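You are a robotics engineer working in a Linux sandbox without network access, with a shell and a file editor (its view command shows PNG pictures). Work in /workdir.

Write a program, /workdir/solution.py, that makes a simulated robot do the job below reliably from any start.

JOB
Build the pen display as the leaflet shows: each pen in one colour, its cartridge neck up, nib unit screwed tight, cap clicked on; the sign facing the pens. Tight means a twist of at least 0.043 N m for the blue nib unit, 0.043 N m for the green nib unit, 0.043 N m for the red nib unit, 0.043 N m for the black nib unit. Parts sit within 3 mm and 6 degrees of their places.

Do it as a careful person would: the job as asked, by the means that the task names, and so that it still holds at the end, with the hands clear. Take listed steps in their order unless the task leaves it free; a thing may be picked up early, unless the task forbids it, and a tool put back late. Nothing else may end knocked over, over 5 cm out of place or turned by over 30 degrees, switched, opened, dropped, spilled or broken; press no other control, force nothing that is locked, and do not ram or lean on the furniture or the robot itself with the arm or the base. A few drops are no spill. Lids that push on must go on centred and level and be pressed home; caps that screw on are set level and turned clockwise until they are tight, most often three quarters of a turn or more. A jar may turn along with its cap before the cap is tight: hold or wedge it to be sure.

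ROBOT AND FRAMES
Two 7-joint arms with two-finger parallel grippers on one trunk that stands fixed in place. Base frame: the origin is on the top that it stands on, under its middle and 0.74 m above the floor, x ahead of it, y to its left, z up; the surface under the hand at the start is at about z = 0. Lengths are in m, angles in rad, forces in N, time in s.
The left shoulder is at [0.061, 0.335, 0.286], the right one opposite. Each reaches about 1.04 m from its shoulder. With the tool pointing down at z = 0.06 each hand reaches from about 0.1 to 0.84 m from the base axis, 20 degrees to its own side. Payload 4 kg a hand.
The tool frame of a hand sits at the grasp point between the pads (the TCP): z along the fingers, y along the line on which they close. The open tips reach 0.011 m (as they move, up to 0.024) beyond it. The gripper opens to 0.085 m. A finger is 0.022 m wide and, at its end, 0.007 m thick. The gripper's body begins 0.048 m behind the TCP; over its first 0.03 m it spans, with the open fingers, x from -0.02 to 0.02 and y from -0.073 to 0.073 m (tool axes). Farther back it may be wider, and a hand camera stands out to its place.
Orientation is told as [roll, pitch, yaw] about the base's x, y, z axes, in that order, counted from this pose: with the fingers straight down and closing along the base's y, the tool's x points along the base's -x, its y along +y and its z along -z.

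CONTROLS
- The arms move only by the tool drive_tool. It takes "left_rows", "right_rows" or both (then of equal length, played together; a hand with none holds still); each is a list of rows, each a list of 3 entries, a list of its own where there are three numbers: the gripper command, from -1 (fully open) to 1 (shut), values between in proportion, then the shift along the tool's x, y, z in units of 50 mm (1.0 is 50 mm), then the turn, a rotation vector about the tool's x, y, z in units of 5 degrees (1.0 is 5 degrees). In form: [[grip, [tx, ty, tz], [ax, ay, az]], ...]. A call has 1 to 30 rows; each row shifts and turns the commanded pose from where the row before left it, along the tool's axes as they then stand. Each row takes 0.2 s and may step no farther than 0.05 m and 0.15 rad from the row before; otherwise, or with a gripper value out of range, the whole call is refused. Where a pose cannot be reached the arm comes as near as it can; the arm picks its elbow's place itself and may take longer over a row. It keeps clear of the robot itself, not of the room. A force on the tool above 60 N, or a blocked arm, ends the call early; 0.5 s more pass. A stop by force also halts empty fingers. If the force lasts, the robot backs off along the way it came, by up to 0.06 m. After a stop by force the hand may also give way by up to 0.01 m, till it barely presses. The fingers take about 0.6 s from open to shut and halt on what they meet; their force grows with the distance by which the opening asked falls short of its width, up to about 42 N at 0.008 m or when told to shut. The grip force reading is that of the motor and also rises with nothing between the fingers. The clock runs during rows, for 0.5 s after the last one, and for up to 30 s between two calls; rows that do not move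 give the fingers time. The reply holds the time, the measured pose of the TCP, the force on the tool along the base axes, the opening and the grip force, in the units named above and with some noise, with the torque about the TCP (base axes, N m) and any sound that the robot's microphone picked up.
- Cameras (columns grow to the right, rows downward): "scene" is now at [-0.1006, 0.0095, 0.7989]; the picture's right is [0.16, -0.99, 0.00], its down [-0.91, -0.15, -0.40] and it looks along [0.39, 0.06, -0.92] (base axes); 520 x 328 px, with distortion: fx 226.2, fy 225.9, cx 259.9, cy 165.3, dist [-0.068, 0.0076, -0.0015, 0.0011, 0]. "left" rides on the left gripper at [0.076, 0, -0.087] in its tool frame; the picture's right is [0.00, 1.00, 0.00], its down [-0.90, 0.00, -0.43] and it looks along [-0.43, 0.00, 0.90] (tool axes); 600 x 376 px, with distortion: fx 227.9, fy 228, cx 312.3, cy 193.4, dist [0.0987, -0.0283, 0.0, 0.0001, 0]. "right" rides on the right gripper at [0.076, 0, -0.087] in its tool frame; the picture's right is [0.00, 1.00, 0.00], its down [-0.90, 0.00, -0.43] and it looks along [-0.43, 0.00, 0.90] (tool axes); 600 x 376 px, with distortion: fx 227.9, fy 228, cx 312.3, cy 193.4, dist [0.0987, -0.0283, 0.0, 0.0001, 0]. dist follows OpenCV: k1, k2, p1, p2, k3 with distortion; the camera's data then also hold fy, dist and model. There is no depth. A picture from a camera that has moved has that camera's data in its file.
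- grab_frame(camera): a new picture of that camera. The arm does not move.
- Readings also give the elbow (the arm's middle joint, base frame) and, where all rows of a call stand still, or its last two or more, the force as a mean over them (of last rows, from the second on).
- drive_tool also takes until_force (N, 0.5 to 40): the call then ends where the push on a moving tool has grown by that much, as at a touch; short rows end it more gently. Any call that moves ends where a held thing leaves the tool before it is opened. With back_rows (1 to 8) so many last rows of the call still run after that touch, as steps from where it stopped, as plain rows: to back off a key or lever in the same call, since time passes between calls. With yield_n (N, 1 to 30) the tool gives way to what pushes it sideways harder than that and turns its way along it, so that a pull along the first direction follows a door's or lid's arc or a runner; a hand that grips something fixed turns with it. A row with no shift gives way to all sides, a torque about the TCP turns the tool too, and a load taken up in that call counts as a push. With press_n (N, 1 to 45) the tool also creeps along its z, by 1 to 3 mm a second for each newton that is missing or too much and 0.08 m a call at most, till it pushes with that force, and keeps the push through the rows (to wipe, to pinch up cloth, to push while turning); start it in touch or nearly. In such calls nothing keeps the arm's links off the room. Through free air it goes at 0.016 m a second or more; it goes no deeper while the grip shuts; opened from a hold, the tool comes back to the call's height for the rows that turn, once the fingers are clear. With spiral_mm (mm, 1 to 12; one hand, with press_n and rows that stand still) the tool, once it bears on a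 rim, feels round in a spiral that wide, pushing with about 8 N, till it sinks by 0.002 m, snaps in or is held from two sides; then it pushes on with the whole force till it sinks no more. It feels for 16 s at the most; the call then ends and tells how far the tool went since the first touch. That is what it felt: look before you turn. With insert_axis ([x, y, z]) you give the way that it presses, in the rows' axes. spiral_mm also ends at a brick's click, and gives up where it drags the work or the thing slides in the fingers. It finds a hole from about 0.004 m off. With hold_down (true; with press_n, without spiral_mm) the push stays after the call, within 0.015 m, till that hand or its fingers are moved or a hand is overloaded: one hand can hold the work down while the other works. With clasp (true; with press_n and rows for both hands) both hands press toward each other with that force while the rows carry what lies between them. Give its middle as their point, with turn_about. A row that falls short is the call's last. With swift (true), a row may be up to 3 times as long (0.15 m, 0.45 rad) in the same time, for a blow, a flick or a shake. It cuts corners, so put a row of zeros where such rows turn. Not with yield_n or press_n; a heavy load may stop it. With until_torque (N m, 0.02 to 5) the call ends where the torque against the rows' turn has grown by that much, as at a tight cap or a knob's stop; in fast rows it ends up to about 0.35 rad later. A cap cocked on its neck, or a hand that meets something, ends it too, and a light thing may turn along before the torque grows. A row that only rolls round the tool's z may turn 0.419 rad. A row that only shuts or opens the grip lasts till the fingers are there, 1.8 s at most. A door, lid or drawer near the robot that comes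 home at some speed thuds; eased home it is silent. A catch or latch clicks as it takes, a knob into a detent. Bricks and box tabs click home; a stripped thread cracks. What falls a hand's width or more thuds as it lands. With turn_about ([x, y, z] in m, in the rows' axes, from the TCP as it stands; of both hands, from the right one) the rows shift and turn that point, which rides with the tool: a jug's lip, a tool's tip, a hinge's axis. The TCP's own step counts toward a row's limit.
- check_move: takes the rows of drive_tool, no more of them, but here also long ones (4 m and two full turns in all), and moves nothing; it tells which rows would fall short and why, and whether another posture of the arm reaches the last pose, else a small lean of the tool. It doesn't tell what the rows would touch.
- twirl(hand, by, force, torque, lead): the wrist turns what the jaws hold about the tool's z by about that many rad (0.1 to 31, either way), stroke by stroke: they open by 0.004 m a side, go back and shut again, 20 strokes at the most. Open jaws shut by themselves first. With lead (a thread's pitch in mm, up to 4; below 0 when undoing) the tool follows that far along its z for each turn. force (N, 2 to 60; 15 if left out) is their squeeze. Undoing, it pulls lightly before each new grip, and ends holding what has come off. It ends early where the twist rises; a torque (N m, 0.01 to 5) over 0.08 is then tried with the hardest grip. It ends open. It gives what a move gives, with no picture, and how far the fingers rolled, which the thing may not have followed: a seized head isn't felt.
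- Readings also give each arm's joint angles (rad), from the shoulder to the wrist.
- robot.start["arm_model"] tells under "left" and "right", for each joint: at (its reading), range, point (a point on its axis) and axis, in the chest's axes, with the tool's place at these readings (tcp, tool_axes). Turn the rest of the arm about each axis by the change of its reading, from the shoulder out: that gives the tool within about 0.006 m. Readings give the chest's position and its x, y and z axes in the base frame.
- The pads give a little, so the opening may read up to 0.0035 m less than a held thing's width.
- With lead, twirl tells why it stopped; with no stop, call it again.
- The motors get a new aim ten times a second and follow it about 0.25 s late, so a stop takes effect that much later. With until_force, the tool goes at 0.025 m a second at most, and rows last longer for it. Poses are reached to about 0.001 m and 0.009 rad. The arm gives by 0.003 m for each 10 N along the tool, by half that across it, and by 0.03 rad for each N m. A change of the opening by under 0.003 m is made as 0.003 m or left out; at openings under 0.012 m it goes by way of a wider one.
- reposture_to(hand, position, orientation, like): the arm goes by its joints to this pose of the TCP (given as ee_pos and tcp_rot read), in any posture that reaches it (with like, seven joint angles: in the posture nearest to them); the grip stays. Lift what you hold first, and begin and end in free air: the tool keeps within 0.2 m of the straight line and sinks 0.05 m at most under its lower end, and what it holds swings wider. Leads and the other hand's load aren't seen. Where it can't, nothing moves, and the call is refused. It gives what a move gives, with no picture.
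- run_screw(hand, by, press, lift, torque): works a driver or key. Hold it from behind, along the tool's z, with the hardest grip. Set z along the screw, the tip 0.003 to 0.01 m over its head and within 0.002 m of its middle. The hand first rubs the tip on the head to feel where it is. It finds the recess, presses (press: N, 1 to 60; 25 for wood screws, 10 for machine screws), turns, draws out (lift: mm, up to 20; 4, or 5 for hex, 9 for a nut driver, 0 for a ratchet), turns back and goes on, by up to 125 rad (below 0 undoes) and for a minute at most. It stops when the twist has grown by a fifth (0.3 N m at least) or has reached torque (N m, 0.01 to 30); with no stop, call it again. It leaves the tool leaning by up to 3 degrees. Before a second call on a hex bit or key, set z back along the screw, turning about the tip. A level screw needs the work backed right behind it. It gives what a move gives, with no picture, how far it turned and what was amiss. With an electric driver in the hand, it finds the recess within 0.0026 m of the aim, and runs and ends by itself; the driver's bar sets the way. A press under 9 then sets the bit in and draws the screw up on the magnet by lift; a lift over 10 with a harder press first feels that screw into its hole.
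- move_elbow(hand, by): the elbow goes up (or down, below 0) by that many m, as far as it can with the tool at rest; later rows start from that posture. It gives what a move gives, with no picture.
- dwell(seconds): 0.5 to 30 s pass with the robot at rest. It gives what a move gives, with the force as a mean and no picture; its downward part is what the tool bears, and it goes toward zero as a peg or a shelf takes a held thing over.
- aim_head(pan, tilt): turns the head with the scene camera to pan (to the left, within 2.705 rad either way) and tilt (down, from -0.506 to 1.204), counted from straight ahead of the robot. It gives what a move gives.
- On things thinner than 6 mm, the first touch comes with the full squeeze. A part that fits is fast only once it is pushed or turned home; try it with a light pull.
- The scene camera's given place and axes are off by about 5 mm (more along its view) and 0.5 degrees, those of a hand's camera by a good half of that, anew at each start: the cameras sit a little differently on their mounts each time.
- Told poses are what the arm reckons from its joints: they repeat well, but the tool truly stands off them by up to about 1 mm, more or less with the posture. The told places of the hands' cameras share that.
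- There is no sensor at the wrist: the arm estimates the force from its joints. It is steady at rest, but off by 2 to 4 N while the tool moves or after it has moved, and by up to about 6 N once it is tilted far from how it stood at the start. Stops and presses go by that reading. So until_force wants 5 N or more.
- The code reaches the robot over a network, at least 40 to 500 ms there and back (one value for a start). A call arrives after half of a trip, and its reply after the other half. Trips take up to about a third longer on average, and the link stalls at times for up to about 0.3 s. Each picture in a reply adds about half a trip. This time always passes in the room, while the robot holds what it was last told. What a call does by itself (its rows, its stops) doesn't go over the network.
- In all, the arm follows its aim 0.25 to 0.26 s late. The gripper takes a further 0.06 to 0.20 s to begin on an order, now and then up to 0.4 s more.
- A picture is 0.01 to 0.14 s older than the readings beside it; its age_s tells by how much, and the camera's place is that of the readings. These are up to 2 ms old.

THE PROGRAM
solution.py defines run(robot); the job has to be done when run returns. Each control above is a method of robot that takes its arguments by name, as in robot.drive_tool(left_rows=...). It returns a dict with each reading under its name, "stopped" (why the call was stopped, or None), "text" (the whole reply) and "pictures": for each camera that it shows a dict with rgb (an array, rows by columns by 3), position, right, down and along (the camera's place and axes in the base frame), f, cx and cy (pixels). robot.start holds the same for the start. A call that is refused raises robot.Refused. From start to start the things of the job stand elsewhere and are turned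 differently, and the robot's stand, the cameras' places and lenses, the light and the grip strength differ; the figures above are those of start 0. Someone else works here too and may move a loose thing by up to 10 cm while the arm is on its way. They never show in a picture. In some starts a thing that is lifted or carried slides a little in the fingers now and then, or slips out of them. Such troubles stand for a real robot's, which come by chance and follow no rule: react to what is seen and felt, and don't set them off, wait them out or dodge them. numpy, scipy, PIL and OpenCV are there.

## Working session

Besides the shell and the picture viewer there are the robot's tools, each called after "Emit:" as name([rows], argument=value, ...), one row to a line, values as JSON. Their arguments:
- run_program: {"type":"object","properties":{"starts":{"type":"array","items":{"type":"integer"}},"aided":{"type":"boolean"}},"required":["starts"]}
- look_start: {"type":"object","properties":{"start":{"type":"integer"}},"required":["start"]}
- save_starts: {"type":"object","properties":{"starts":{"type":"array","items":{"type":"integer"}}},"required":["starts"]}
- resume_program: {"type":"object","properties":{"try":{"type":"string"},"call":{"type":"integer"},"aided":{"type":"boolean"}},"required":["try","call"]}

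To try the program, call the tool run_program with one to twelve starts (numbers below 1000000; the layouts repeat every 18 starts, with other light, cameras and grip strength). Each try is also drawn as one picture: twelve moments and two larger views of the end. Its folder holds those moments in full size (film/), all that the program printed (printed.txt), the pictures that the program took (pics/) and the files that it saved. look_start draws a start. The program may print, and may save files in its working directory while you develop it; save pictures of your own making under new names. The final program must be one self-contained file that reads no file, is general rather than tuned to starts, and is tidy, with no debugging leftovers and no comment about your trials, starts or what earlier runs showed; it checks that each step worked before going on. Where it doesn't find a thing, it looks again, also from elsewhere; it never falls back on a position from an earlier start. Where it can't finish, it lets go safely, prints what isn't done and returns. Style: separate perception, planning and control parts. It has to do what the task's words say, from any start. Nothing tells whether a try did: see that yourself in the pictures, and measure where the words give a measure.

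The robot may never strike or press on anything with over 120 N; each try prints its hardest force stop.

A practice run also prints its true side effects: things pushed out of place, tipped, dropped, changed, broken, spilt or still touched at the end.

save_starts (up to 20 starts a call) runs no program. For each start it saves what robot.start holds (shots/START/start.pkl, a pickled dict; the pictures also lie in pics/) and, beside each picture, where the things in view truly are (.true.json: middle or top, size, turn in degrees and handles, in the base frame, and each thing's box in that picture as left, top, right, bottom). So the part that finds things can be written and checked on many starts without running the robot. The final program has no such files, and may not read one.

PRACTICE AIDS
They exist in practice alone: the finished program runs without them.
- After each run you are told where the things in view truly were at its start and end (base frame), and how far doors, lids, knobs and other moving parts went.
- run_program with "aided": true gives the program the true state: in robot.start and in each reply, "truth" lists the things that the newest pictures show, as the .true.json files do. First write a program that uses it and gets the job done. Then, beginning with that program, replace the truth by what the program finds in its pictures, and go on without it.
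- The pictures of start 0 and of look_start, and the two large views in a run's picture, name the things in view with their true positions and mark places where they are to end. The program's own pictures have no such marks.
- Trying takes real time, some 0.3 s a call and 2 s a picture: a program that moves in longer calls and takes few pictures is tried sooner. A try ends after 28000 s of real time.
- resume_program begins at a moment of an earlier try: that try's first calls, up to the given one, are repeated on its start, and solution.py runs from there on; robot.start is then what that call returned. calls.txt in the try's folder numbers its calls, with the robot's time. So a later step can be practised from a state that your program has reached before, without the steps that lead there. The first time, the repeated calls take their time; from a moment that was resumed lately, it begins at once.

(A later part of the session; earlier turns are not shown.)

Emit:
run_program(starts=[217,216,212,218,219,220,221,222,223,226,227,235])

```text
start 217: the program ran to its end; ended at 3930 s after 2343 calls; force stops 0; side effects: none; picture: runs/039_start217/film.png
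truly, at the start (base frame, m): pen stand middle [0.198, 0.124, 0.015], turned 5.0 degrees; blue pen barrel middle [0.235, 0.305, 0.049], turned -90.0 degrees; blue ink cartridge middle [0.183, 0.355, 0.043], turned -90.0 degrees; green pen barrel middle [0.235, 0.405, 0.049], turned -90.0 degrees; green ink cartridge middle [0.183, 0.255, 0.043], turned -90.0 degrees; red pen barrel middle [0.235, 0.255, 0.049], turned -90.0 degrees; red ink cartridge middle [0.183, 0.405, 0.043], turned -90.0 degrees; black pen barrel middle [0.235, 0.355, 0.049], turned -90.0 degrees; black ink cartridge middle [0.183, 0.305, 0.043], turned -90.0 degrees; purple ink bottle middle [0.307, -0.211, 0.041], turned -153.0 degrees; orange ink bottle middle [0.357, -0.099, 0.016], turned 90.0 degrees; pen sign middle [0.293, 0.33, 0.061], turned -90.0 degrees; blue nib unit middle [0.317, -0.301, 0.018], turned 29.0 degrees; blue pen cap middle [0.191, -0.112, 0.021], turned 42.0 degrees; green nib unit middle [0.181, -0.258, 0.018], turned -128.0 degrees; green pen cap middle [0.159, -0.17, 0.021], turned 130.0 degrees
truly, at the end (base frame, m): pen stand middle [0.198, 0.124, 0.015], turned 5.0 degrees; blue pen barrel middle [0.129, 0.088, 0.051], turned -118.0 degrees; green pen barrel middle [0.177, 0.092, 0.051], turned 121.0 degrees; red pen barrel middle [0.225, 0.096, 0.051], turned -59.0 degrees; black pen barrel middle [0.273, 0.1, 0.051], turned -59.0 degrees; purple ink bottle middle [0.112, 0.143, 0.037], turned -150.0 degrees; orange ink bottle middle [0.28, 0.157, 0.037], turned -124.0 degrees; pen sign middle [0.196, 0.158, 0.063], turned 5.0 degrees; blue nib unit middle [0.129, 0.088, 0.112], turned 98.0 degrees; blue pen cap middle [0.129, 0.088, 0.124], turned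 -75.0 degrees; green nib unit middle [0.177, 0.092, 0.112], turned -74.0 degrees; green pen cap middle [0.177, 0.092, 0.124], turned -41.0 degrees; red nib unit middle [0.225, 0.096, 0.112], turned 83.0 degrees; red pen cap middle [0.225, 0.096, 0.124], turned -50.0 degrees; black nib unit middle [0.273, 0.1, 0.112], turned -77.0 degrees; black pen cap middle [0.273, 0.1, 0.124], turned -57.0 degrees
The display is built.

start 216: the program ran to its end; ended at 2520 s after 1527 calls; force stops 0; side effects: none; picture: runs/039_start216/film.png
truly, at the start (base frame, m): pen stand middle [0.296, -0.034, 0.015], turned -153.0 degrees; blue pen barrel middle [0.335, 0.205, 0.049], turned -90.0 degrees; blue ink cartridge middle [0.283, 0.255, 0.043], turned -90.0 degrees; green pen barrel middle [0.335, 0.305, 0.049], turned -90.0 degrees; green ink cartridge middle [0.283, 0.155, 0.043], turned -90.0 degrees; red pen barrel middle [0.335, 0.155, 0.049], turned -90.0 degrees; red ink cartridge middle [0.283, 0.305, 0.043], turned -90.0 degrees; black pen barrel middle [0.335, 0.255, 0.049], turned -90.0 degrees; black ink cartridge middle [0.283, 0.205, 0.043], turned -90.0 degrees; purple ink bottle middle [0.358, -0.313, 0.041], turned 37.0 degrees; orange ink bottle middle [0.402, -0.251, 0.041], turned -131.0 degrees; pen sign middle [0.393, 0.23, 0.061], turned -90.0 degrees; blue nib unit middle [0.219, -0.221, 0.006], turned -37.0 degrees; blue pen cap middle [0.326, -0.129, 0.009], turned 128.0 degrees; green nib unit middle [0.246, -0.311, 0.014], turned -150.0 degrees; green pen cap middle [0.304, -0.331, 0.021], turned 115.0 degrees
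truly, at the end (base frame, m): pen stand middle [0.296, -0.034, 0.015], turned -153.0 degrees; blue pen barrel middle [0.347, 0.025, 0.051], turned -95.0 degrees; green pen barrel middle [0.304, 0.003, 0.051], turned -96.0 degrees; red pen barrel middle [0.261, -0.019, 0.051], turned -94.0 degrees; black pen barrel middle [0.219, -0.04, 0.051], turned -97.0 degrees; purple ink bottle middle [0.385, -0.021, 0.037], turned 38.0 degrees; orange ink bottle middle [0.233, -0.097, 0.037], turned -164.0 degrees; pen sign middle [0.313, -0.065, 0.063], turned -153.0 degrees; blue nib unit middle [0.347, 0.025, 0.112], turned -53.0 degrees; blue pen cap middle [0.347, 0.025, 0.124], turned -106.0 degrees; green nib unit middle [0.304, 0.003, 0.112], turned 34.0 degrees; green pen cap middle [0.304, 0.003, 0.124], turned -19.0 degrees; red nib unit middle [0.261, -0.019, 0.112], turned -15.0 degrees; red pen cap middle [0.261, -0.019, 0.124], turned -48.0 degrees; black nib unit middle [0.219, -0.04, 0.112], turned 13.0 degrees; black pen cap middle [0.219, -0.04, 0.124], turned 132.0 degrees
The display is built.

start 212: the program ran to its end; ended at 2373 s after 1450 calls; force stops 0; side effects: none; picture: runs/039_start212/film.png
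truly, at the start (base frame, m): pen stand middle [0.335, -0.135, 0.015], turned -90.0 degrees; blue pen barrel middle [0.335, 0.105, 0.049], turned -90.0 degrees; blue ink cartridge middle [0.283, 0.155, 0.043], turned -90.0 degrees; green pen barrel middle [0.335, 0.205, 0.049], turned -90.0 degrees; green ink cartridge middle [0.283, 0.055, 0.043], turned -90.0 degrees; red pen barrel middle [0.335, 0.055, 0.049], turned -90.0 degrees; red ink cartridge middle [0.283, 0.205, 0.043], turned -90.0 degrees; black pen barrel middle [0.335, 0.155, 0.049], turned -90.0 degrees; black ink cartridge middle [0.283, 0.105, 0.043], turned -90.0 degrees; purple ink bottle middle [0.412, -0.444, 0.041], turned -84.0 degrees; orange ink bottle middle [0.471, -0.314, 0.016], turned -87.0 degrees; pen sign middle [0.393, 0.13, 0.061], turned -90.0 degrees; blue nib unit middle [0.348, -0.415, 0.018], turned -19.0 degrees; blue pen cap middle [0.273, -0.385, 0.021], turned 33.0 degrees; green nib unit middle [0.423, -0.36, 0.014], turned 19.0 degrees; green pen cap middle [0.353, -0.522, 0.016], turned -123.0 degrees
truly, at the end (base frame, m): pen stand middle [0.335, -0.135, 0.015], turned -90.0 degrees; blue pen barrel middle [0.305, -0.063, 0.051], turned -93.0 degrees; green pen barrel middle [0.305, -0.111, 0.051], turned -93.0 degrees; red pen barrel middle [0.305, -0.159, 0.051], turned -93.0 degrees; black pen barrel middle [0.305, -0.207, 0.051], turned -93.0 degrees; purple ink bottle middle [0.363, -0.05, 0.037], turned -82.0 degrees; orange ink bottle middle [0.361, -0.22, 0.037], turned -63.0 degrees; pen sign middle [0.37, -0.136, 0.063], turned -90.0 degrees; blue nib unit middle [0.305, -0.063, 0.112], turned -49.0 degrees; blue pen cap middle [0.305, -0.063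, 0.124], turned -23.0 degrees; green nib unit middle [0.305, -0.111, 0.112], turned -18.0 degrees; green pen cap middle [0.305, -0.111, 0.124], turned -50.0 degrees; red nib unit middle [0.305, -0.159, 0.112], turned -58.0 degrees; red pen cap middle [0.305, -0.159, 0.124], turned -17.0 degrees; black nib unit middle [0.305, -0.207, 0.112], turned 98.0 degrees; black pen cap middle [0.305, -0.207, 0.124], turned 166.0 degrees
The display is built.

start 218: the program ran to its end; ended at 2571 s after 1428 calls; force stops 0; side effects: none; picture: runs/039_start218/film.png
truly, at the start (base frame, m): pen stand middle [0.224, -0.131, 0.015], turned 14.0 degrees; blue pen barrel middle [0.285, 0.105, 0.049], turned -90.0 degrees; blue ink cartridge middle [0.233, 0.155, 0.043], turned -90.0 degrees; green pen barrel middle [0.285, 0.205, 0.049], turned -90.0 degrees; green ink cartridge middle [0.233, 0.055, 0.043], turned -90.0 degrees; red pen barrel middle [0.285, 0.055, 0.049], turned -90.0 degrees; red ink cartridge middle [0.233, 0.205, 0.043], turned -90.0 degrees; black pen barrel middle [0.285, 0.155, 0.049], turned -90.0 degrees; black ink cartridge middle [0.233, 0.105, 0.043], turned -90.0 degrees; purple ink bottle middle [0.346, -0.435, 0.041], turned -80.0 degrees; orange ink bottle middle [0.338, -0.35, 0.041], turned -90.0 degrees; pen sign middle [0.343, 0.13, 0.061], turned -90.0 degrees; blue nib unit middle [0.359, -0.525, 0.006], turned -111.0 degrees; blue pen cap middle [0.285, -0.375, 0.036], turned 90.0 degrees; green nib unit middle [0.374, -0.284, 0.006], turned -65.0 degrees; green pen cap middle [0.306, -0.307, 0.021], turned 62.0 degrees
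truly, at the end (base frame, m): pen stand middle [0.224, -0.131, 0.015], turned 14.0 degrees; blue pen barrel middle [0.161, -0.177, 0.051], turned -109.0 degrees; green pen barrel middle [0.208, -0.166, 0.051], turned -109.0 degrees; red pen barrel middle [0.255, -0.155, 0.051], turned -110.0 degrees; black pen barrel middle [0.301, -0.144, 0.051], turned -108.0 degrees; purple ink bottle middle [0.136, -0.125, 0.037], turned 114.0 degrees; orange ink bottle middle [0.3, -0.085, 0.037], turned 74.0 degrees; pen sign middle [0.217, -0.099, 0.063], turned 14.0 degrees; blue nib unit middle [0.161, -0.177, 0.112], turned -7.0 degrees; blue pen cap middle [0.161, -0.177, 0.124], turned 103.0 degrees; green nib unit middle [0.208, -0.166, 0.112], turned 13.0 degrees; green pen cap middle [0.208, -0.166, 0.124], turned -47.0 degrees; red nib unit middle [0.255, -0.155, 0.112], turned 136.0 degrees; red pen cap middle [0.255, -0.155, 0.124], turned -63.0 degrees; black nib unit middle [0.301, -0.144, 0.112], turned 22.0 degrees; black pen cap middle [0.301, -0.144, 0.124], turned -60.0 degrees
The display is built.

start 219: the program ran to its end; ended at 2433 s after 1482 calls; force stops 0; side effects: none; picture: runs/039_start219/film.png
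truly, at the start (base frame, m): pen stand middle [0.288, -0.171, 0.015], turned -1.0 degrees; blue pen barrel middle [0.335, 0.055, 0.049], turned -90.0 degrees; green pen barrel middle [0.335, 0.155, 0.049], turned -90.0 degrees; red pen barrel middle [0.335, 0.005, 0.049], turned -90.0 degrees; black pen barrel middle [0.335, 0.105, 0.049], turned -90.0 degrees; purple ink bottle middle [0.268, -0.552, 0.041], turned -152.0 degrees; orange ink bottle middle [0.383, -0.365, 0.041], turned -103.0 degrees; pen sign middle [0.393, 0.08, 0.061], turned -90.0 degrees; blue nib unit middle [0.351, -0.313, 0.006], turned -131.0 degrees; blue pen cap middle [0.32, -0.417, 0.021], turned 145.0 degrees; green nib unit middle [0.299, -0.461, 0.018], turned -136.0 degrees; green pen cap middle [0.335, -0.375, 0.036], turned 90.0 degrees; red nib unit middle [0.234, -0.37, 0.011], turned -75.0 degrees; red pen cap middle [0.341, -0.569, 0.016], turned -127.0 degrees; black nib unit middle [0.269, -0.328, 0.011], turned 61.0 degrees; black pen cap middle [0.404, -0.451, 0.021], turned -163.0 degrees
truly, at the end (base frame, m): pen stand middle [0.288, -0.171, 0.015], turned -1.0 degrees; blue pen barrel middle [0.216, -0.2, 0.051], turned -62.0 degrees; green pen barrel middle [0.264, -0.2, 0.051], turned -64.0 degrees; red pen barrel middle [0.312, -0.201, 0.051], turned -121.0 degrees; black pen barrel middle [0.36, -0.202, 0.051], turned -123.0 degrees; purple ink bottle middle [0.203, -0.141, 0.037], turned -123.0 degrees; orange ink bottle middle [0.372, -0.145, 0.037], turned 76.0 degrees; pen sign middle [0.289, -0.138, 0.063], turned -1.0 degrees; blue nib unit middle [0.216, -0.2, 0.112], turned 50.0 degrees; blue pen cap middle [0.216, -0.2, 0.124], turned -46.0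 degrees; green nib unit middle [0.264, -0.2, 0.112], turned -83.0 degrees; green pen cap middle [0.264, -0.2, 0.124], turned -29.0 degrees; red nib unit middle [0.312, -0.201, 0.112], turned 6.0 degrees; red pen cap middle [0.312, -0.201, 0.124], turned -77.0 degrees; black nib unit middle [0.36, -0.202, 0.112], turned -49.0 degrees; black pen cap middle [0.36, -0.202, 0.124], turned -47.0 degrees
The display is built.

start 220: the program ran to its end; ended at 3733 s after 2263 calls; force stops 0; side effects: none; picture: runs/039_start220/film.png
truly, at the start (base frame, m): pen stand middle [0.264, -0.15, 0.015], turned -161.0 degrees; blue pen barrel middle [0.342, 0.047, 0.049], turned -92.0 degrees; blue ink cartridge middle [0.292, 0.098, 0.043], turned -92.0 degrees; green pen barrel middle [0.346, 0.147, 0.049], turned -92.0 degrees; green ink cartridge middle [0.289, -0.002, 0.043], turned -92.0 degrees; red pen barrel middle [0.341, -0.003, 0.049], turned -92.0 degrees; red ink cartridge middle [0.294, 0.148, 0.043], turned -92.0 degrees; black pen barrel middle [0.344, 0.097, 0.049], turned -92.0 degrees; black ink cartridge middle [0.29, 0.048, 0.043], turned -92.0 degrees; purple ink bottle middle [0.206, -0.365, 0.016], turned -92.0 degrees; orange ink bottle middle [0.459, -0.356, 0.028], turned -26.0 degrees; pen sign middle [0.401, 0.07, 0.061], turned -92.0 degrees; blue nib unit middle [0.233, -0.462, 0.006], turned -149.0 degrees; blue pen cap middle [0.358, -0.293, 0.009], turned -80.0 degrees; green nib unit middle [0.412, -0.413, 0.018], turned 19.0 degrees; green pen cap middle [0.262, -0.506, 0.021], turned 4.0 degrees
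truly, at the end (base frame, m): pen stand middle [0.264, -0.15, 0.015], turned -161.0 degrees; blue pen barrel middle [0.323, -0.098, 0.051], turned 16.0 degrees; green pen barrel middle [0.277, -0.114, 0.051], turned -104.0 degrees; red pen barrel middle [0.232, -0.129, 0.051], turned 76.0 degrees; black pen barrel middle [0.186, -0.144, 0.051], turned -105.0 degrees; purple ink bottle middle [0.353, -0.148, 0.037], turned 136.0 degrees; orange ink bottle middle [0.191, -0.202, 0.037], turned 130.0 degrees; pen sign middle [0.275, -0.183, 0.063], turned -162.0 degrees; blue nib unit middle [0.323, -0.098, 0.112], turned -33.0 degrees; blue pen cap middle [0.323, -0.098, 0.124], turned -147.0 degrees; green nib unit middle [0.277, -0.114, 0.112], turned -66.0 degrees; green pen cap middle [0.277, -0.114, 0.124], turned -23.0 degrees; red nib unit middle [0.232, -0.129, 0.112], turned 26.0 degrees; red pen cap middle [0.232, -0.129, 0.124], turned 4.0 degrees; black nib unit middle [0.186, -0.144, 0.112], turned -114.0 degrees; black pen cap middle [0.186, -0.144, 0.124], turned 111.0 degrees
The display is built.

start 221: the program ran to its end; ended at 2633 s after 1506 calls; force stops 0; side effects: none; picture: runs/039_start221/film.png
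truly, at the start (base frame, m): pen stand middle [0.277, -0.066, 0.015], turned 16.0 degrees; blue pen barrel middle [0.335, 0.155, 0.049], turned -90.0 degrees; blue ink cartridge middle [0.283, 0.205, 0.043], turned -90.0 degrees; green pen barrel middle [0.335, 0.255, 0.049], turned -90.0 degrees; green ink cartridge middle [0.283, 0.105, 0.043], turned -90.0 degrees; red pen barrel middle [0.335, 0.105, 0.049], turned -90.0 degrees; red ink cartridge middle [0.283, 0.255, 0.043], turned -90.0 degrees; black pen barrel middle [0.335, 0.205, 0.049], turned -90.0 degrees; black ink cartridge middle [0.283, 0.155, 0.043], turned -90.0 degrees; purple ink bottle middle [0.388, -0.4, 0.041], turned -90.0 degrees; orange ink bottle middle [0.388, -0.3, 0.041], turned -90.0 degrees; pen sign middle [0.393, 0.18, 0.061], turned -90.0 degrees; blue nib unit middle [0.396, -0.479, 0.006], turned -125.0 degrees; blue pen cap middle [0.301, -0.305, 0.021], turned 72.0 degrees; green nib unit middle [0.242, -0.455, 0.006], turned -111.0 degrees; green pen cap middle [0.378, -0.368, 0.021], turned -69.0 degrees
truly, at the end (base frame, m): pen stand middle [0.277, -0.066, 0.015], turned 16.0 degrees; blue pen barrel middle [0.216, -0.114, 0.051], turned -107.0 degrees; green pen barrel middle [0.262, -0.101, 0.051], turned -107.0 degrees; red pen barrel middle [0.308, -0.089, 0.051], turned -107.0 degrees; black pen barrel middle [0.354, -0.076, 0.051], turned -108.0 degrees; purple ink bottle middle [0.188, -0.062, 0.037], turned -45.0 degrees; orange ink bottle middle [0.351, -0.017, 0.037], turned -137.0 degrees; pen sign middle [0.269, -0.032, 0.063], turned 15.0 degrees; blue nib unit middle [0.216, -0.114, 0.112], turned 111.0 degrees; blue pen cap middle [0.216, -0.114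, 0.124], turned -59.0 degrees; green nib unit middle [0.262, -0.101, 0.112], turned -28.0 degrees; green pen cap middle [0.262, -0.101, 0.124], turned 60.0 degrees; red nib unit middle [0.308, -0.089, 0.112], turned 150.0 degrees; red pen cap middle [0.308, -0.089, 0.124], turned 179.0 degrees; black nib unit middle [0.354, -0.076, 0.112], turned -177.0 degrees; black pen cap middle [0.354, -0.076, 0.124], turned 165.0 degrees
The display is built.

start 222: the program ran to its end; ended at 2581 s after 1482 calls; force stops 0; side effects: none; picture: runs/039_start222/film.png
truly, at the start (base frame, m): pen stand middle [0.273, -0.141, 0.015], turned -25.0 degrees; blue pen barrel middle [0.335, 0.105, 0.049], turned -90.0 degrees; blue ink cartridge middle [0.283, 0.155, 0.043], turned -90.0 degrees; green pen barrel middle [0.335, 0.205, 0.049], turned -90.0 degrees; green ink cartridge middle [0.283, 0.055, 0.043], turned -90.0 degrees; red pen barrel middle [0.335, 0.055, 0.049], turned -90.0 degrees; red ink cartridge middle [0.283, 0.205, 0.043], turned -90.0 degrees; black pen barrel middle [0.335, 0.155, 0.049], turned -90.0 degrees; black ink cartridge middle [0.283, 0.105, 0.043], turned -90.0 degrees; purple ink bottle middle [0.406, -0.548, 0.016], turned -180.0 degrees; orange ink bottle middle [0.414, -0.327, 0.041], turned -132.0 degrees; pen sign middle [0.393, 0.13, 0.061], turned -90.0 degrees; blue nib unit middle [0.365, -0.359, 0.018], turned 103.0 degrees; blue pen cap middle [0.386, -0.402, 0.021], turned -45.0 degrees; green nib unit middle [0.218, -0.426, 0.006], turned -20.0 degrees; green pen cap middle [0.387, -0.256, 0.009], turned -151.0 degrees
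truly, at the end (base frame, m): pen stand middle [0.273, -0.141, 0.015], turned -25.0 degrees; blue pen barrel middle [0.195, -0.138, 0.051], turned -87.0 degrees; green pen barrel middle [0.238, -0.158, 0.051], turned -87.0 degrees; red pen barrel middle [0.282, -0.178, 0.051], turned -147.0 degrees; black pen barrel middle [0.326, -0.198, 0.051], turned -86.0 degrees; purple ink bottle middle [0.207, -0.081, 0.037], turned 40.0 degrees; orange ink bottle middle [0.361, -0.152, 0.037], turned 175.0 degrees; pen sign middle [0.288, -0.109, 0.063], turned -24.0 degrees; blue nib unit middle [0.195, -0.138, 0.112], turned -16.0 degrees; blue pen cap middle [0.195, -0.138, 0.124], turned -69.0 degrees; green nib unit middle [0.238, -0.158, 0.112], turned 35.0 degrees; green pen cap middle [0.238, -0.158, 0.124], turned -11.0 degrees; red nib unit middle [0.282, -0.178, 0.112], turned -78.0 degrees; red pen cap middle [0.282, -0.178, 0.124], turned -6.0 degrees; black nib unit middle [0.326, -0.198, 0.112], turned -35.0 degrees; black pen cap middle [0.326, -0.198, 0.124], turned -156.0 degrees
The display is built.

start 223: the program ran to its end; ended at 2269 s after 1413 calls; force stops 0; side effects: none; picture: runs/039_start223/film.png
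truly, at the start (base frame, m): pen stand middle [0.337, -0.124, 0.015], turned 149.0 degrees; blue pen barrel middle [0.335, 0.105, 0.049], turned -90.0 degrees; green pen barrel middle [0.335, 0.205, 0.049], turned -90.0 degrees; red pen barrel middle [0.335, 0.055, 0.049], turned -90.0 degrees; black pen barrel middle [0.335, 0.155, 0.049], turned -90.0 degrees; purple ink bottle middle [0.388, -0.45, 0.041], turned -90.0 degrees; orange ink bottle middle [0.383, -0.503, 0.041], turned -154.0 degrees; pen sign middle [0.393, 0.13, 0.061], turned -90.0 degrees; blue nib unit middle [0.399, -0.311, 0.018], turned 34.0 degrees; blue pen cap middle [0.384, -0.346, 0.021], turned -3.0 degrees; green nib unit middle [0.396, -0.399, 0.018], turned -18.0 degrees; green pen cap middle [0.225, -0.45, 0.009], turned -178.0 degrees; red nib unit middle [0.332, -0.514, 0.014], turned -94.0 degrees; red pen cap middle [0.232, -0.515, 0.009], turned 57.0 degrees; black nib unit middle [0.286, -0.504, 0.018], turned -91.0 degrees; black pen cap middle [0.361, -0.308, 0.021], turned 5.0 degrees
truly, at the end (base frame, m): pen stand middle [0.337, -0.124, 0.015], turned 149.0 degrees; blue pen barrel middle [0.414, -0.135, 0.051], turned -34.0 degrees; green pen barrel middle [0.373, -0.111, 0.051], turned -152.0 degrees; red pen barrel middle [0.332, -0.086, 0.051], turned -154.0 degrees; black pen barrel middle [0.291, -0.062, 0.051], turned -93.0 degrees; purple ink bottle middle [0.396, -0.192, 0.037], turned -61.0 degrees; orange ink bottle middle [0.249, -0.105, 0.037], turned 150.0 degrees; pen sign middle [0.32, -0.155, 0.063], turned 149.0 degrees; blue nib unit middle [0.414, -0.135, 0.112], turned -18.0 degrees; blue pen cap middle [0.414, -0.135, 0.124], turned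 -106.0 degrees; green nib unit middle [0.373, -0.111, 0.112], turned -55.0 degrees; green pen cap middle [0.373, -0.111, 0.124], turned 148.0 degrees; red nib unit middle [0.332, -0.086, 0.112], turned -33.0 degrees; red pen cap middle [0.332, -0.086, 0.124], turned 73.0 degrees; black nib unit middle [0.291, -0.062, 0.112], turned -57.0 degrees; black pen cap middle [0.291, -0.062, 0.124], turned -76.0 degrees
The display is built.

start 226: the program ran to its end; ended at 2628 s after 1620 calls; force stops 0; side effects: none; picture: runs/039_start226/film.png
truly, at the start (base frame, m): pen stand middle [0.345, -0.144, 0.015], turned -1.0 degrees; blue pen barrel middle [0.335, 0.155, 0.049], turned -90.0 degrees; green pen barrel middle [0.335, 0.255, 0.049], turned -90.0 degrees; red pen barrel middle [0.335, 0.105, 0.049], turned -90.0 degrees; black pen barrel middle [0.335, 0.205, 0.049], turned -90.0 degrees; purple ink bottle middle [0.376, -0.51, 0.016], turned 1.0 degrees; orange ink bottle middle [0.398, -0.323, 0.041], turned 23.0 degrees; pen sign middle [0.393, 0.18, 0.061], turned -90.0 degrees; blue nib unit middle [0.27, -0.483, 0.006], turned 59.0 degrees; blue pen cap middle [0.33, -0.346, 0.021], turned -142.0 degrees; green nib unit middle [0.29, -0.232, 0.014], turned 110.0 degrees; green pen cap middle [0.31, -0.301, 0.021], turned -121.0 degrees; red nib unit middle [0.426, -0.22, 0.006], turned -121.0 degrees; red pen cap middle [0.299, -0.392, 0.021], turned -97.0 degrees; black nib unit middle [0.317, -0.457, 0.016], turned -132.0 degrees; black pen cap middle [0.374, -0.275, 0.021], turned -112.0 degrees
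truly, at the end (base frame, m): pen stand middle [0.345, -0.144, 0.015], turned -1.0 degrees; blue pen barrel middle [0.272, -0.173, 0.051], turned -64.0 degrees; green pen barrel middle [0.32, -0.174, 0.051], turned -64.0 degrees; red pen barrel middle [0.368, -0.175, 0.051], turned -63.0 degrees; black pen barrel middle [0.416, -0.176, 0.051], turned -64.0 degrees; purple ink bottle middle [0.261, -0.116, 0.037], turned -172.0 degrees; orange ink bottle middle [0.431, -0.118, 0.037], turned -156.0 degrees; pen sign middle [0.346, -0.109, 0.063], turned -1.0 degrees; blue nib unit middle [0.272, -0.173, 0.112], turned 93.0 degrees; blue pen cap middle [0.272, -0.173, 0.124], turned -47.0 degrees; green nib unit middle [0.32, -0.174, 0.112], turned 35.0 degrees; green pen cap middle [0.32, -0.174, 0.124], turned -77.0 degrees; red nib unit middle [0.368, -0.175, 0.112], turned -108.0 degrees; red pen cap middle [0.368, -0.175, 0.124], turned -82.0 degrees; black nib unit middle [0.416, -0.176, 0.112], turned -48.0 degrees; black pen cap middle [0.416, -0.176, 0.124], turned -47.0 degrees
The display is built.

start 227: the program ran to its end; ended at 2464 s after 1506 calls; force stops 0; side effects: none; picture: runs/039_start227/film.png
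truly, at the start (base frame, m): pen stand middle [0.316, -0.116, 0.015], turned 170.0 degrees; blue pen barrel middle [0.335, 0.105, 0.049], turned -90.0 degrees; green pen barrel middle [0.335, 0.205, 0.049], turned -90.0 degrees; red pen barrel middle [0.335, 0.055, 0.049], turned -90.0 degrees; black pen barrel middle [0.335, 0.155, 0.049], turned -90.0 degrees; purple ink bottle middle [0.371, -0.461, 0.041], turned 45.0 degrees; orange ink bottle middle [0.406, -0.389, 0.041], turned -128.0 degrees; pen sign middle [0.393, 0.13, 0.061], turned -90.0 degrees; blue nib unit middle [0.301, -0.357, 0.018], turned -98.0 degrees; blue pen cap middle [0.356, -0.252, 0.009], turned 115.0 degrees; green nib unit middle [0.237, -0.329, 0.006], turned -176.0 degrees; green pen cap middle [0.286, -0.394, 0.021], turned -94.0 degrees; red nib unit middle [0.238, -0.426, 0.006], turned -163.0 degrees; red pen cap middle [0.313, -0.262, 0.009], turned 26.0 degrees; black nib unit middle [0.248, -0.374, 0.014], turned -123.0 degrees; black pen cap middle [0.453, -0.31, 0.009], turned 144.0 degrees
truly, at the end (base frame, m): pen stand middle [0.316, -0.116, 0.015], turned 170.0 degrees; blue pen barrel middle [0.392, -0.099, 0.051], turned -73.0 degrees; green pen barrel middle [0.345, -0.091, 0.051], turned -73.0 degrees; red pen barrel middle [0.298, -0.082, 0.051], turned -73.0 degrees; black pen barrel middle [0.25, -0.074, 0.051], turned -74.0 degrees; purple ink bottle middle [0.396, -0.158, 0.037], turned 66.0 degrees; orange ink bottle middle [0.227, -0.129, 0.037], turned -46.0 degrees; pen sign middle [0.311, -0.151, 0.063], turned 170.0 degrees; blue nib unit middle [0.392, -0.099, 0.112], turned -20.0 degrees; blue pen cap middle [0.392, -0.099, 0.124], turned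 126.0 degrees; green nib unit middle [0.345, -0.091, 0.112], turned 43.0 degrees; green pen cap middle [0.345, -0.091, 0.124], turned -97.0 degrees; red nib unit middle [0.298, -0.082, 0.112], turned 31.0 degrees; red pen cap middle [0.298, -0.082, 0.124], turned 154.0 degrees; black nib unit middle [0.25, -0.074, 0.112], turned 37.0 degrees; black pen cap middle [0.25, -0.074, 0.124], turned 96.0 degrees
The display is built.

start 235: the program ran to its end; ended at 2972 s after 1728 calls; force stops 0; side effects: none; picture: runs/039_start235/film.png
truly, at the start (base frame, m): pen stand middle [0.198, 0.124, 0.015], turned 5.0 degrees; blue pen barrel middle [0.235, 0.305, 0.049], turned -90.0 degrees; green pen barrel middle [0.235, 0.405, 0.049], turned -90.0 degrees; red pen barrel middle [0.235, 0.255, 0.049], turned -90.0 degrees; black pen barrel middle [0.235, 0.355, 0.049], turned -90.0 degrees; purple ink bottle middle [0.307, -0.211, 0.041], turned -153.0 degrees; orange ink bottle middle [0.357, -0.099, 0.016], turned 90.0 degrees; pen sign middle [0.293, 0.33, 0.061], turned -90.0 degrees; blue nib unit middle [0.317, -0.301, 0.018], turned 29.0 degrees; blue pen cap middle [0.191, -0.112, 0.021], turned 42.0 degrees; green nib unit middle [0.181, -0.258, 0.018], turned -128.0 degrees; green pen cap middle [0.159, -0.17, 0.021], turned 130.0 degrees; red nib unit middle [0.271, -0.063, 0.006], turned -127.0 degrees; red pen cap middle [0.275, -0.318, 0.017], turned -41.0 degrees; black nib unit middle [0.135, -0.266, 0.006], turned -161.0 degrees; black pen cap middle [0.271, -0.269, 0.021], turned -113.0 degrees
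truly, at the end (base frame, m): pen stand middle [0.198, 0.124, 0.015], turned 5.0 degrees; blue pen barrel middle [0.129, 0.088, 0.051], turned -116.0 degrees; green pen barrel middle [0.177, 0.092, 0.051], turned 121.0 degrees; red pen barrel middle [0.225, 0.096, 0.051], turned -58.0 degrees; black pen barrel middle [0.273, 0.1, 0.051], turned -57.0 degrees; purple ink bottle middle [0.111, 0.144, 0.037], turned -150.0 degrees; orange ink bottle middle [0.281, 0.157, 0.037], turned -125.0 degrees; pen sign middle [0.196, 0.159, 0.063], turned 4.0 degrees; blue nib unit middle [0.129, 0.088, 0.112], turned -38.0 degrees; blue pen cap middle [0.129, 0.088, 0.124], turned -71.0 degrees; green nib unit middle [0.177, 0.092, 0.112], turned 138.0 degrees; green pen cap middle [0.177, 0.092, 0.124], turned -58.0 degrees; red nib unit middle [0.225, 0.096, 0.112], turned 84.0 degrees; red pen cap middle [0.225, 0.096, 0.124], turned -47.0 degrees; black nib unit middle [0.273, 0.1, 0.112], turned -39.0 degrees; black pen cap middle [0.273, 0.1, 0.124], turned -78.0 degrees
The display is built.
```

```bash
cd /workdir; cp -r dev/src dev/src_039; ls runs | tail -15; grep -H "Setback\|ERROR\|thud" runs/039_*/log.txt | cut -c1-230
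```

```text
038_start217
038_start224
038_start225
039_start212
039_start216
039_start217
039_start218
039_start219
039_start220
039_start221
039_start222
039_start223
039_start226
039_start227
039_start235
runs/039_start217/log.txt: 667 1033.2 PRINT Setback: the green nib unit called for another approach.
runs/039_start217/log.txt: 816 1257.9 PRINT Setback: the blue nib unit did not come tight.
runs/039_start217/log.txt: 903 1381.5 PRINT Setback: the green nib unit called for another approach.
runs/039_start217/log.txt: 920 1415.0 PRINT Setback: no way was found to take hold of the black nib unit.
runs/039_start217/log.txt: 940 1458.8 PRINT Setback: no way was found to take hold of the black nib unit.
runs/039_start217/log.txt: 990 1535.2 PRINT Setback: the black nib unit was not where it had been seen.
runs/039_start217/log.txt:1054 1625.8 PRINT Setback: the black nib unit was not where it had been seen.
runs/039_start217/log.txt:1243 2027.2 PRINT Setback: no way was found to take hold of the blue nib unit.
runs/039_start217/log.txt:1626 2799.1 PRINT Setback: the black nib unit slipped out of the fingers.
runs/039_start217/log.txt:1693 2900.7 PRINT Setback: the black nib unit could not be looked at.
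runs/039_start217/log.txt:1695 2903.1 PRINT Setback: the black nib unit could not be looked at.
runs/039_start217/log.txt:2271 3824.2 PRINT Setback: the teal sign slipped out of the fingers.
runs/039_start219/log.txt: 729 1175.1 PRINT Setback: the fingers did not close on the black nib unit.
runs/039_start220/log.txt: 447  671.4 PRINT Setback: the green cartridge did not go in.
runs/039_start220/log.txt: 746 1203.7 PRINT Setback: the fingers did not close on the red nib unit.
runs/039_start220/log.txt: 782 1251.8 PRINT Setback: the fingers met something on the way to the red nib unit.
runs/039_start220/log.txt: 819 1303.3 PRINT Setback: the fingers met something on the way to the red nib unit.
runs/039_start220/log.txt: 855 1348.9 PRINT Setback: the fingers met something on the way to the red nib unit.
runs/039_start220/log.txt: 892 1400.8 PRINT Setback: the fingers met something on the way to the red nib unit.
runs/039_start220/log.txt:1085 1762.7 PRINT Setback: the fingers met something on the way to the red nib unit.
runs/039_start220/log.txt:1122 1811.5 PRINT Setback: the fingers met something on the way to the red nib unit.
runs/039_start220/log.txt:1160 1862.8 PRINT Setback: the fingers met something on the way to the red nib unit.
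runs/039_start220/log.txt:1194 1908.1 PRINT Setback: the fingers met something on the way to the red nib unit.
runs/039_start220/log.txt:1251 2023.9 PRINT Setback: the black nib unit was not where it had been seen.
runs/039_start220/log.txt:1303 2103.1 PRINT Setback: the fingers met something on the way to the red nib unit.
runs/039_start220/log.txt:1337 2146.1 PRINT Setback: the fingers met something on the way to the red nib unit.
runs/039_start220/log.txt:1359 2211.0 PRINT Setback: no way was found to take hold of the black nib unit.
runs/039_start220/log.txt:1414 2296.8 PRINT Setback: the fingers met something on the way to the red nib unit.
runs/039_start220/log.txt:1450 2348.4 PRINT Setback: the fingers met something on the way to the red nib unit.
runs/039_start220/log.txt:1482 2398.5 PRINT Setback: the black nib unit was not where it had been seen.
runs/039_start226/log.txt:1013 1708.8 PRINT Setback: the red nib unit did not go in.
runs/039_start235/log.txt: 336  519.5 PRINT Setback: there was no way to the place of the red cartridge.
runs/039_start235/log.txt: 348  537.1 PRINT Setback: there was no way to the place of the red cartridge.
runs/039_start235/log.txt: 654 1067.6 PRINT Setback: the green nib unit called for another approach.
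runs/039_start235/log.txt: 995 1795.2 PRINT Setback: the green nib unit called for another approach.
```

```bash
cd /workdir; wc -l dev/src/*; cat dev/build.py
```

```text
   114 dev/src/00_head.py
   253 dev/src/10_shapes.py
   156 dev/src/20_views.py
   164 dev/src/22_edges.py
   237 dev/src/24_parts.py
   295 dev/src/28_scene.py
   106 dev/src/40_kinematics.py
   127 dev/src/42_routes.py
   431 dev/src/44_grasps.py
   165 dev/src/50_control.py
   169 dev/src/52_eyes.py
   405 dev/src/54_skills.py
   131 dev/src/60_job.py
  2753 total
"""build.py final | dev [run call] [--stop expr]"""
import glob,sys
src=''.join(open(f).read() for f in sorted(glob.glob('/workdir/dev/src/*.py')))
a=sys.argv[1:]
if a[0]=='final':
    out=''.join(l for l in src.splitlines(True) if not l.rstrip().endswith('# DEV'))
else:
    stop='None'
    if '--stop' in a: i=a.index('--stop'); stop='lambda job: '+a[i+1]; a=a[:i]
    res=(glob.glob(f'/workdir/runs/{a[1]}*')[0]+'/state.pkl',int(a[2])) if len(a)>1 else None
    out=src+f'\nRESUME={res!r}\nSTOP={stop}\n'+open('/workdir/dev/prelude.py').read()
compile(out,'solution.py','exec'); open('/workdir/solution.py','w').write(out); print(len(out.splitlines()),'lines')
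```

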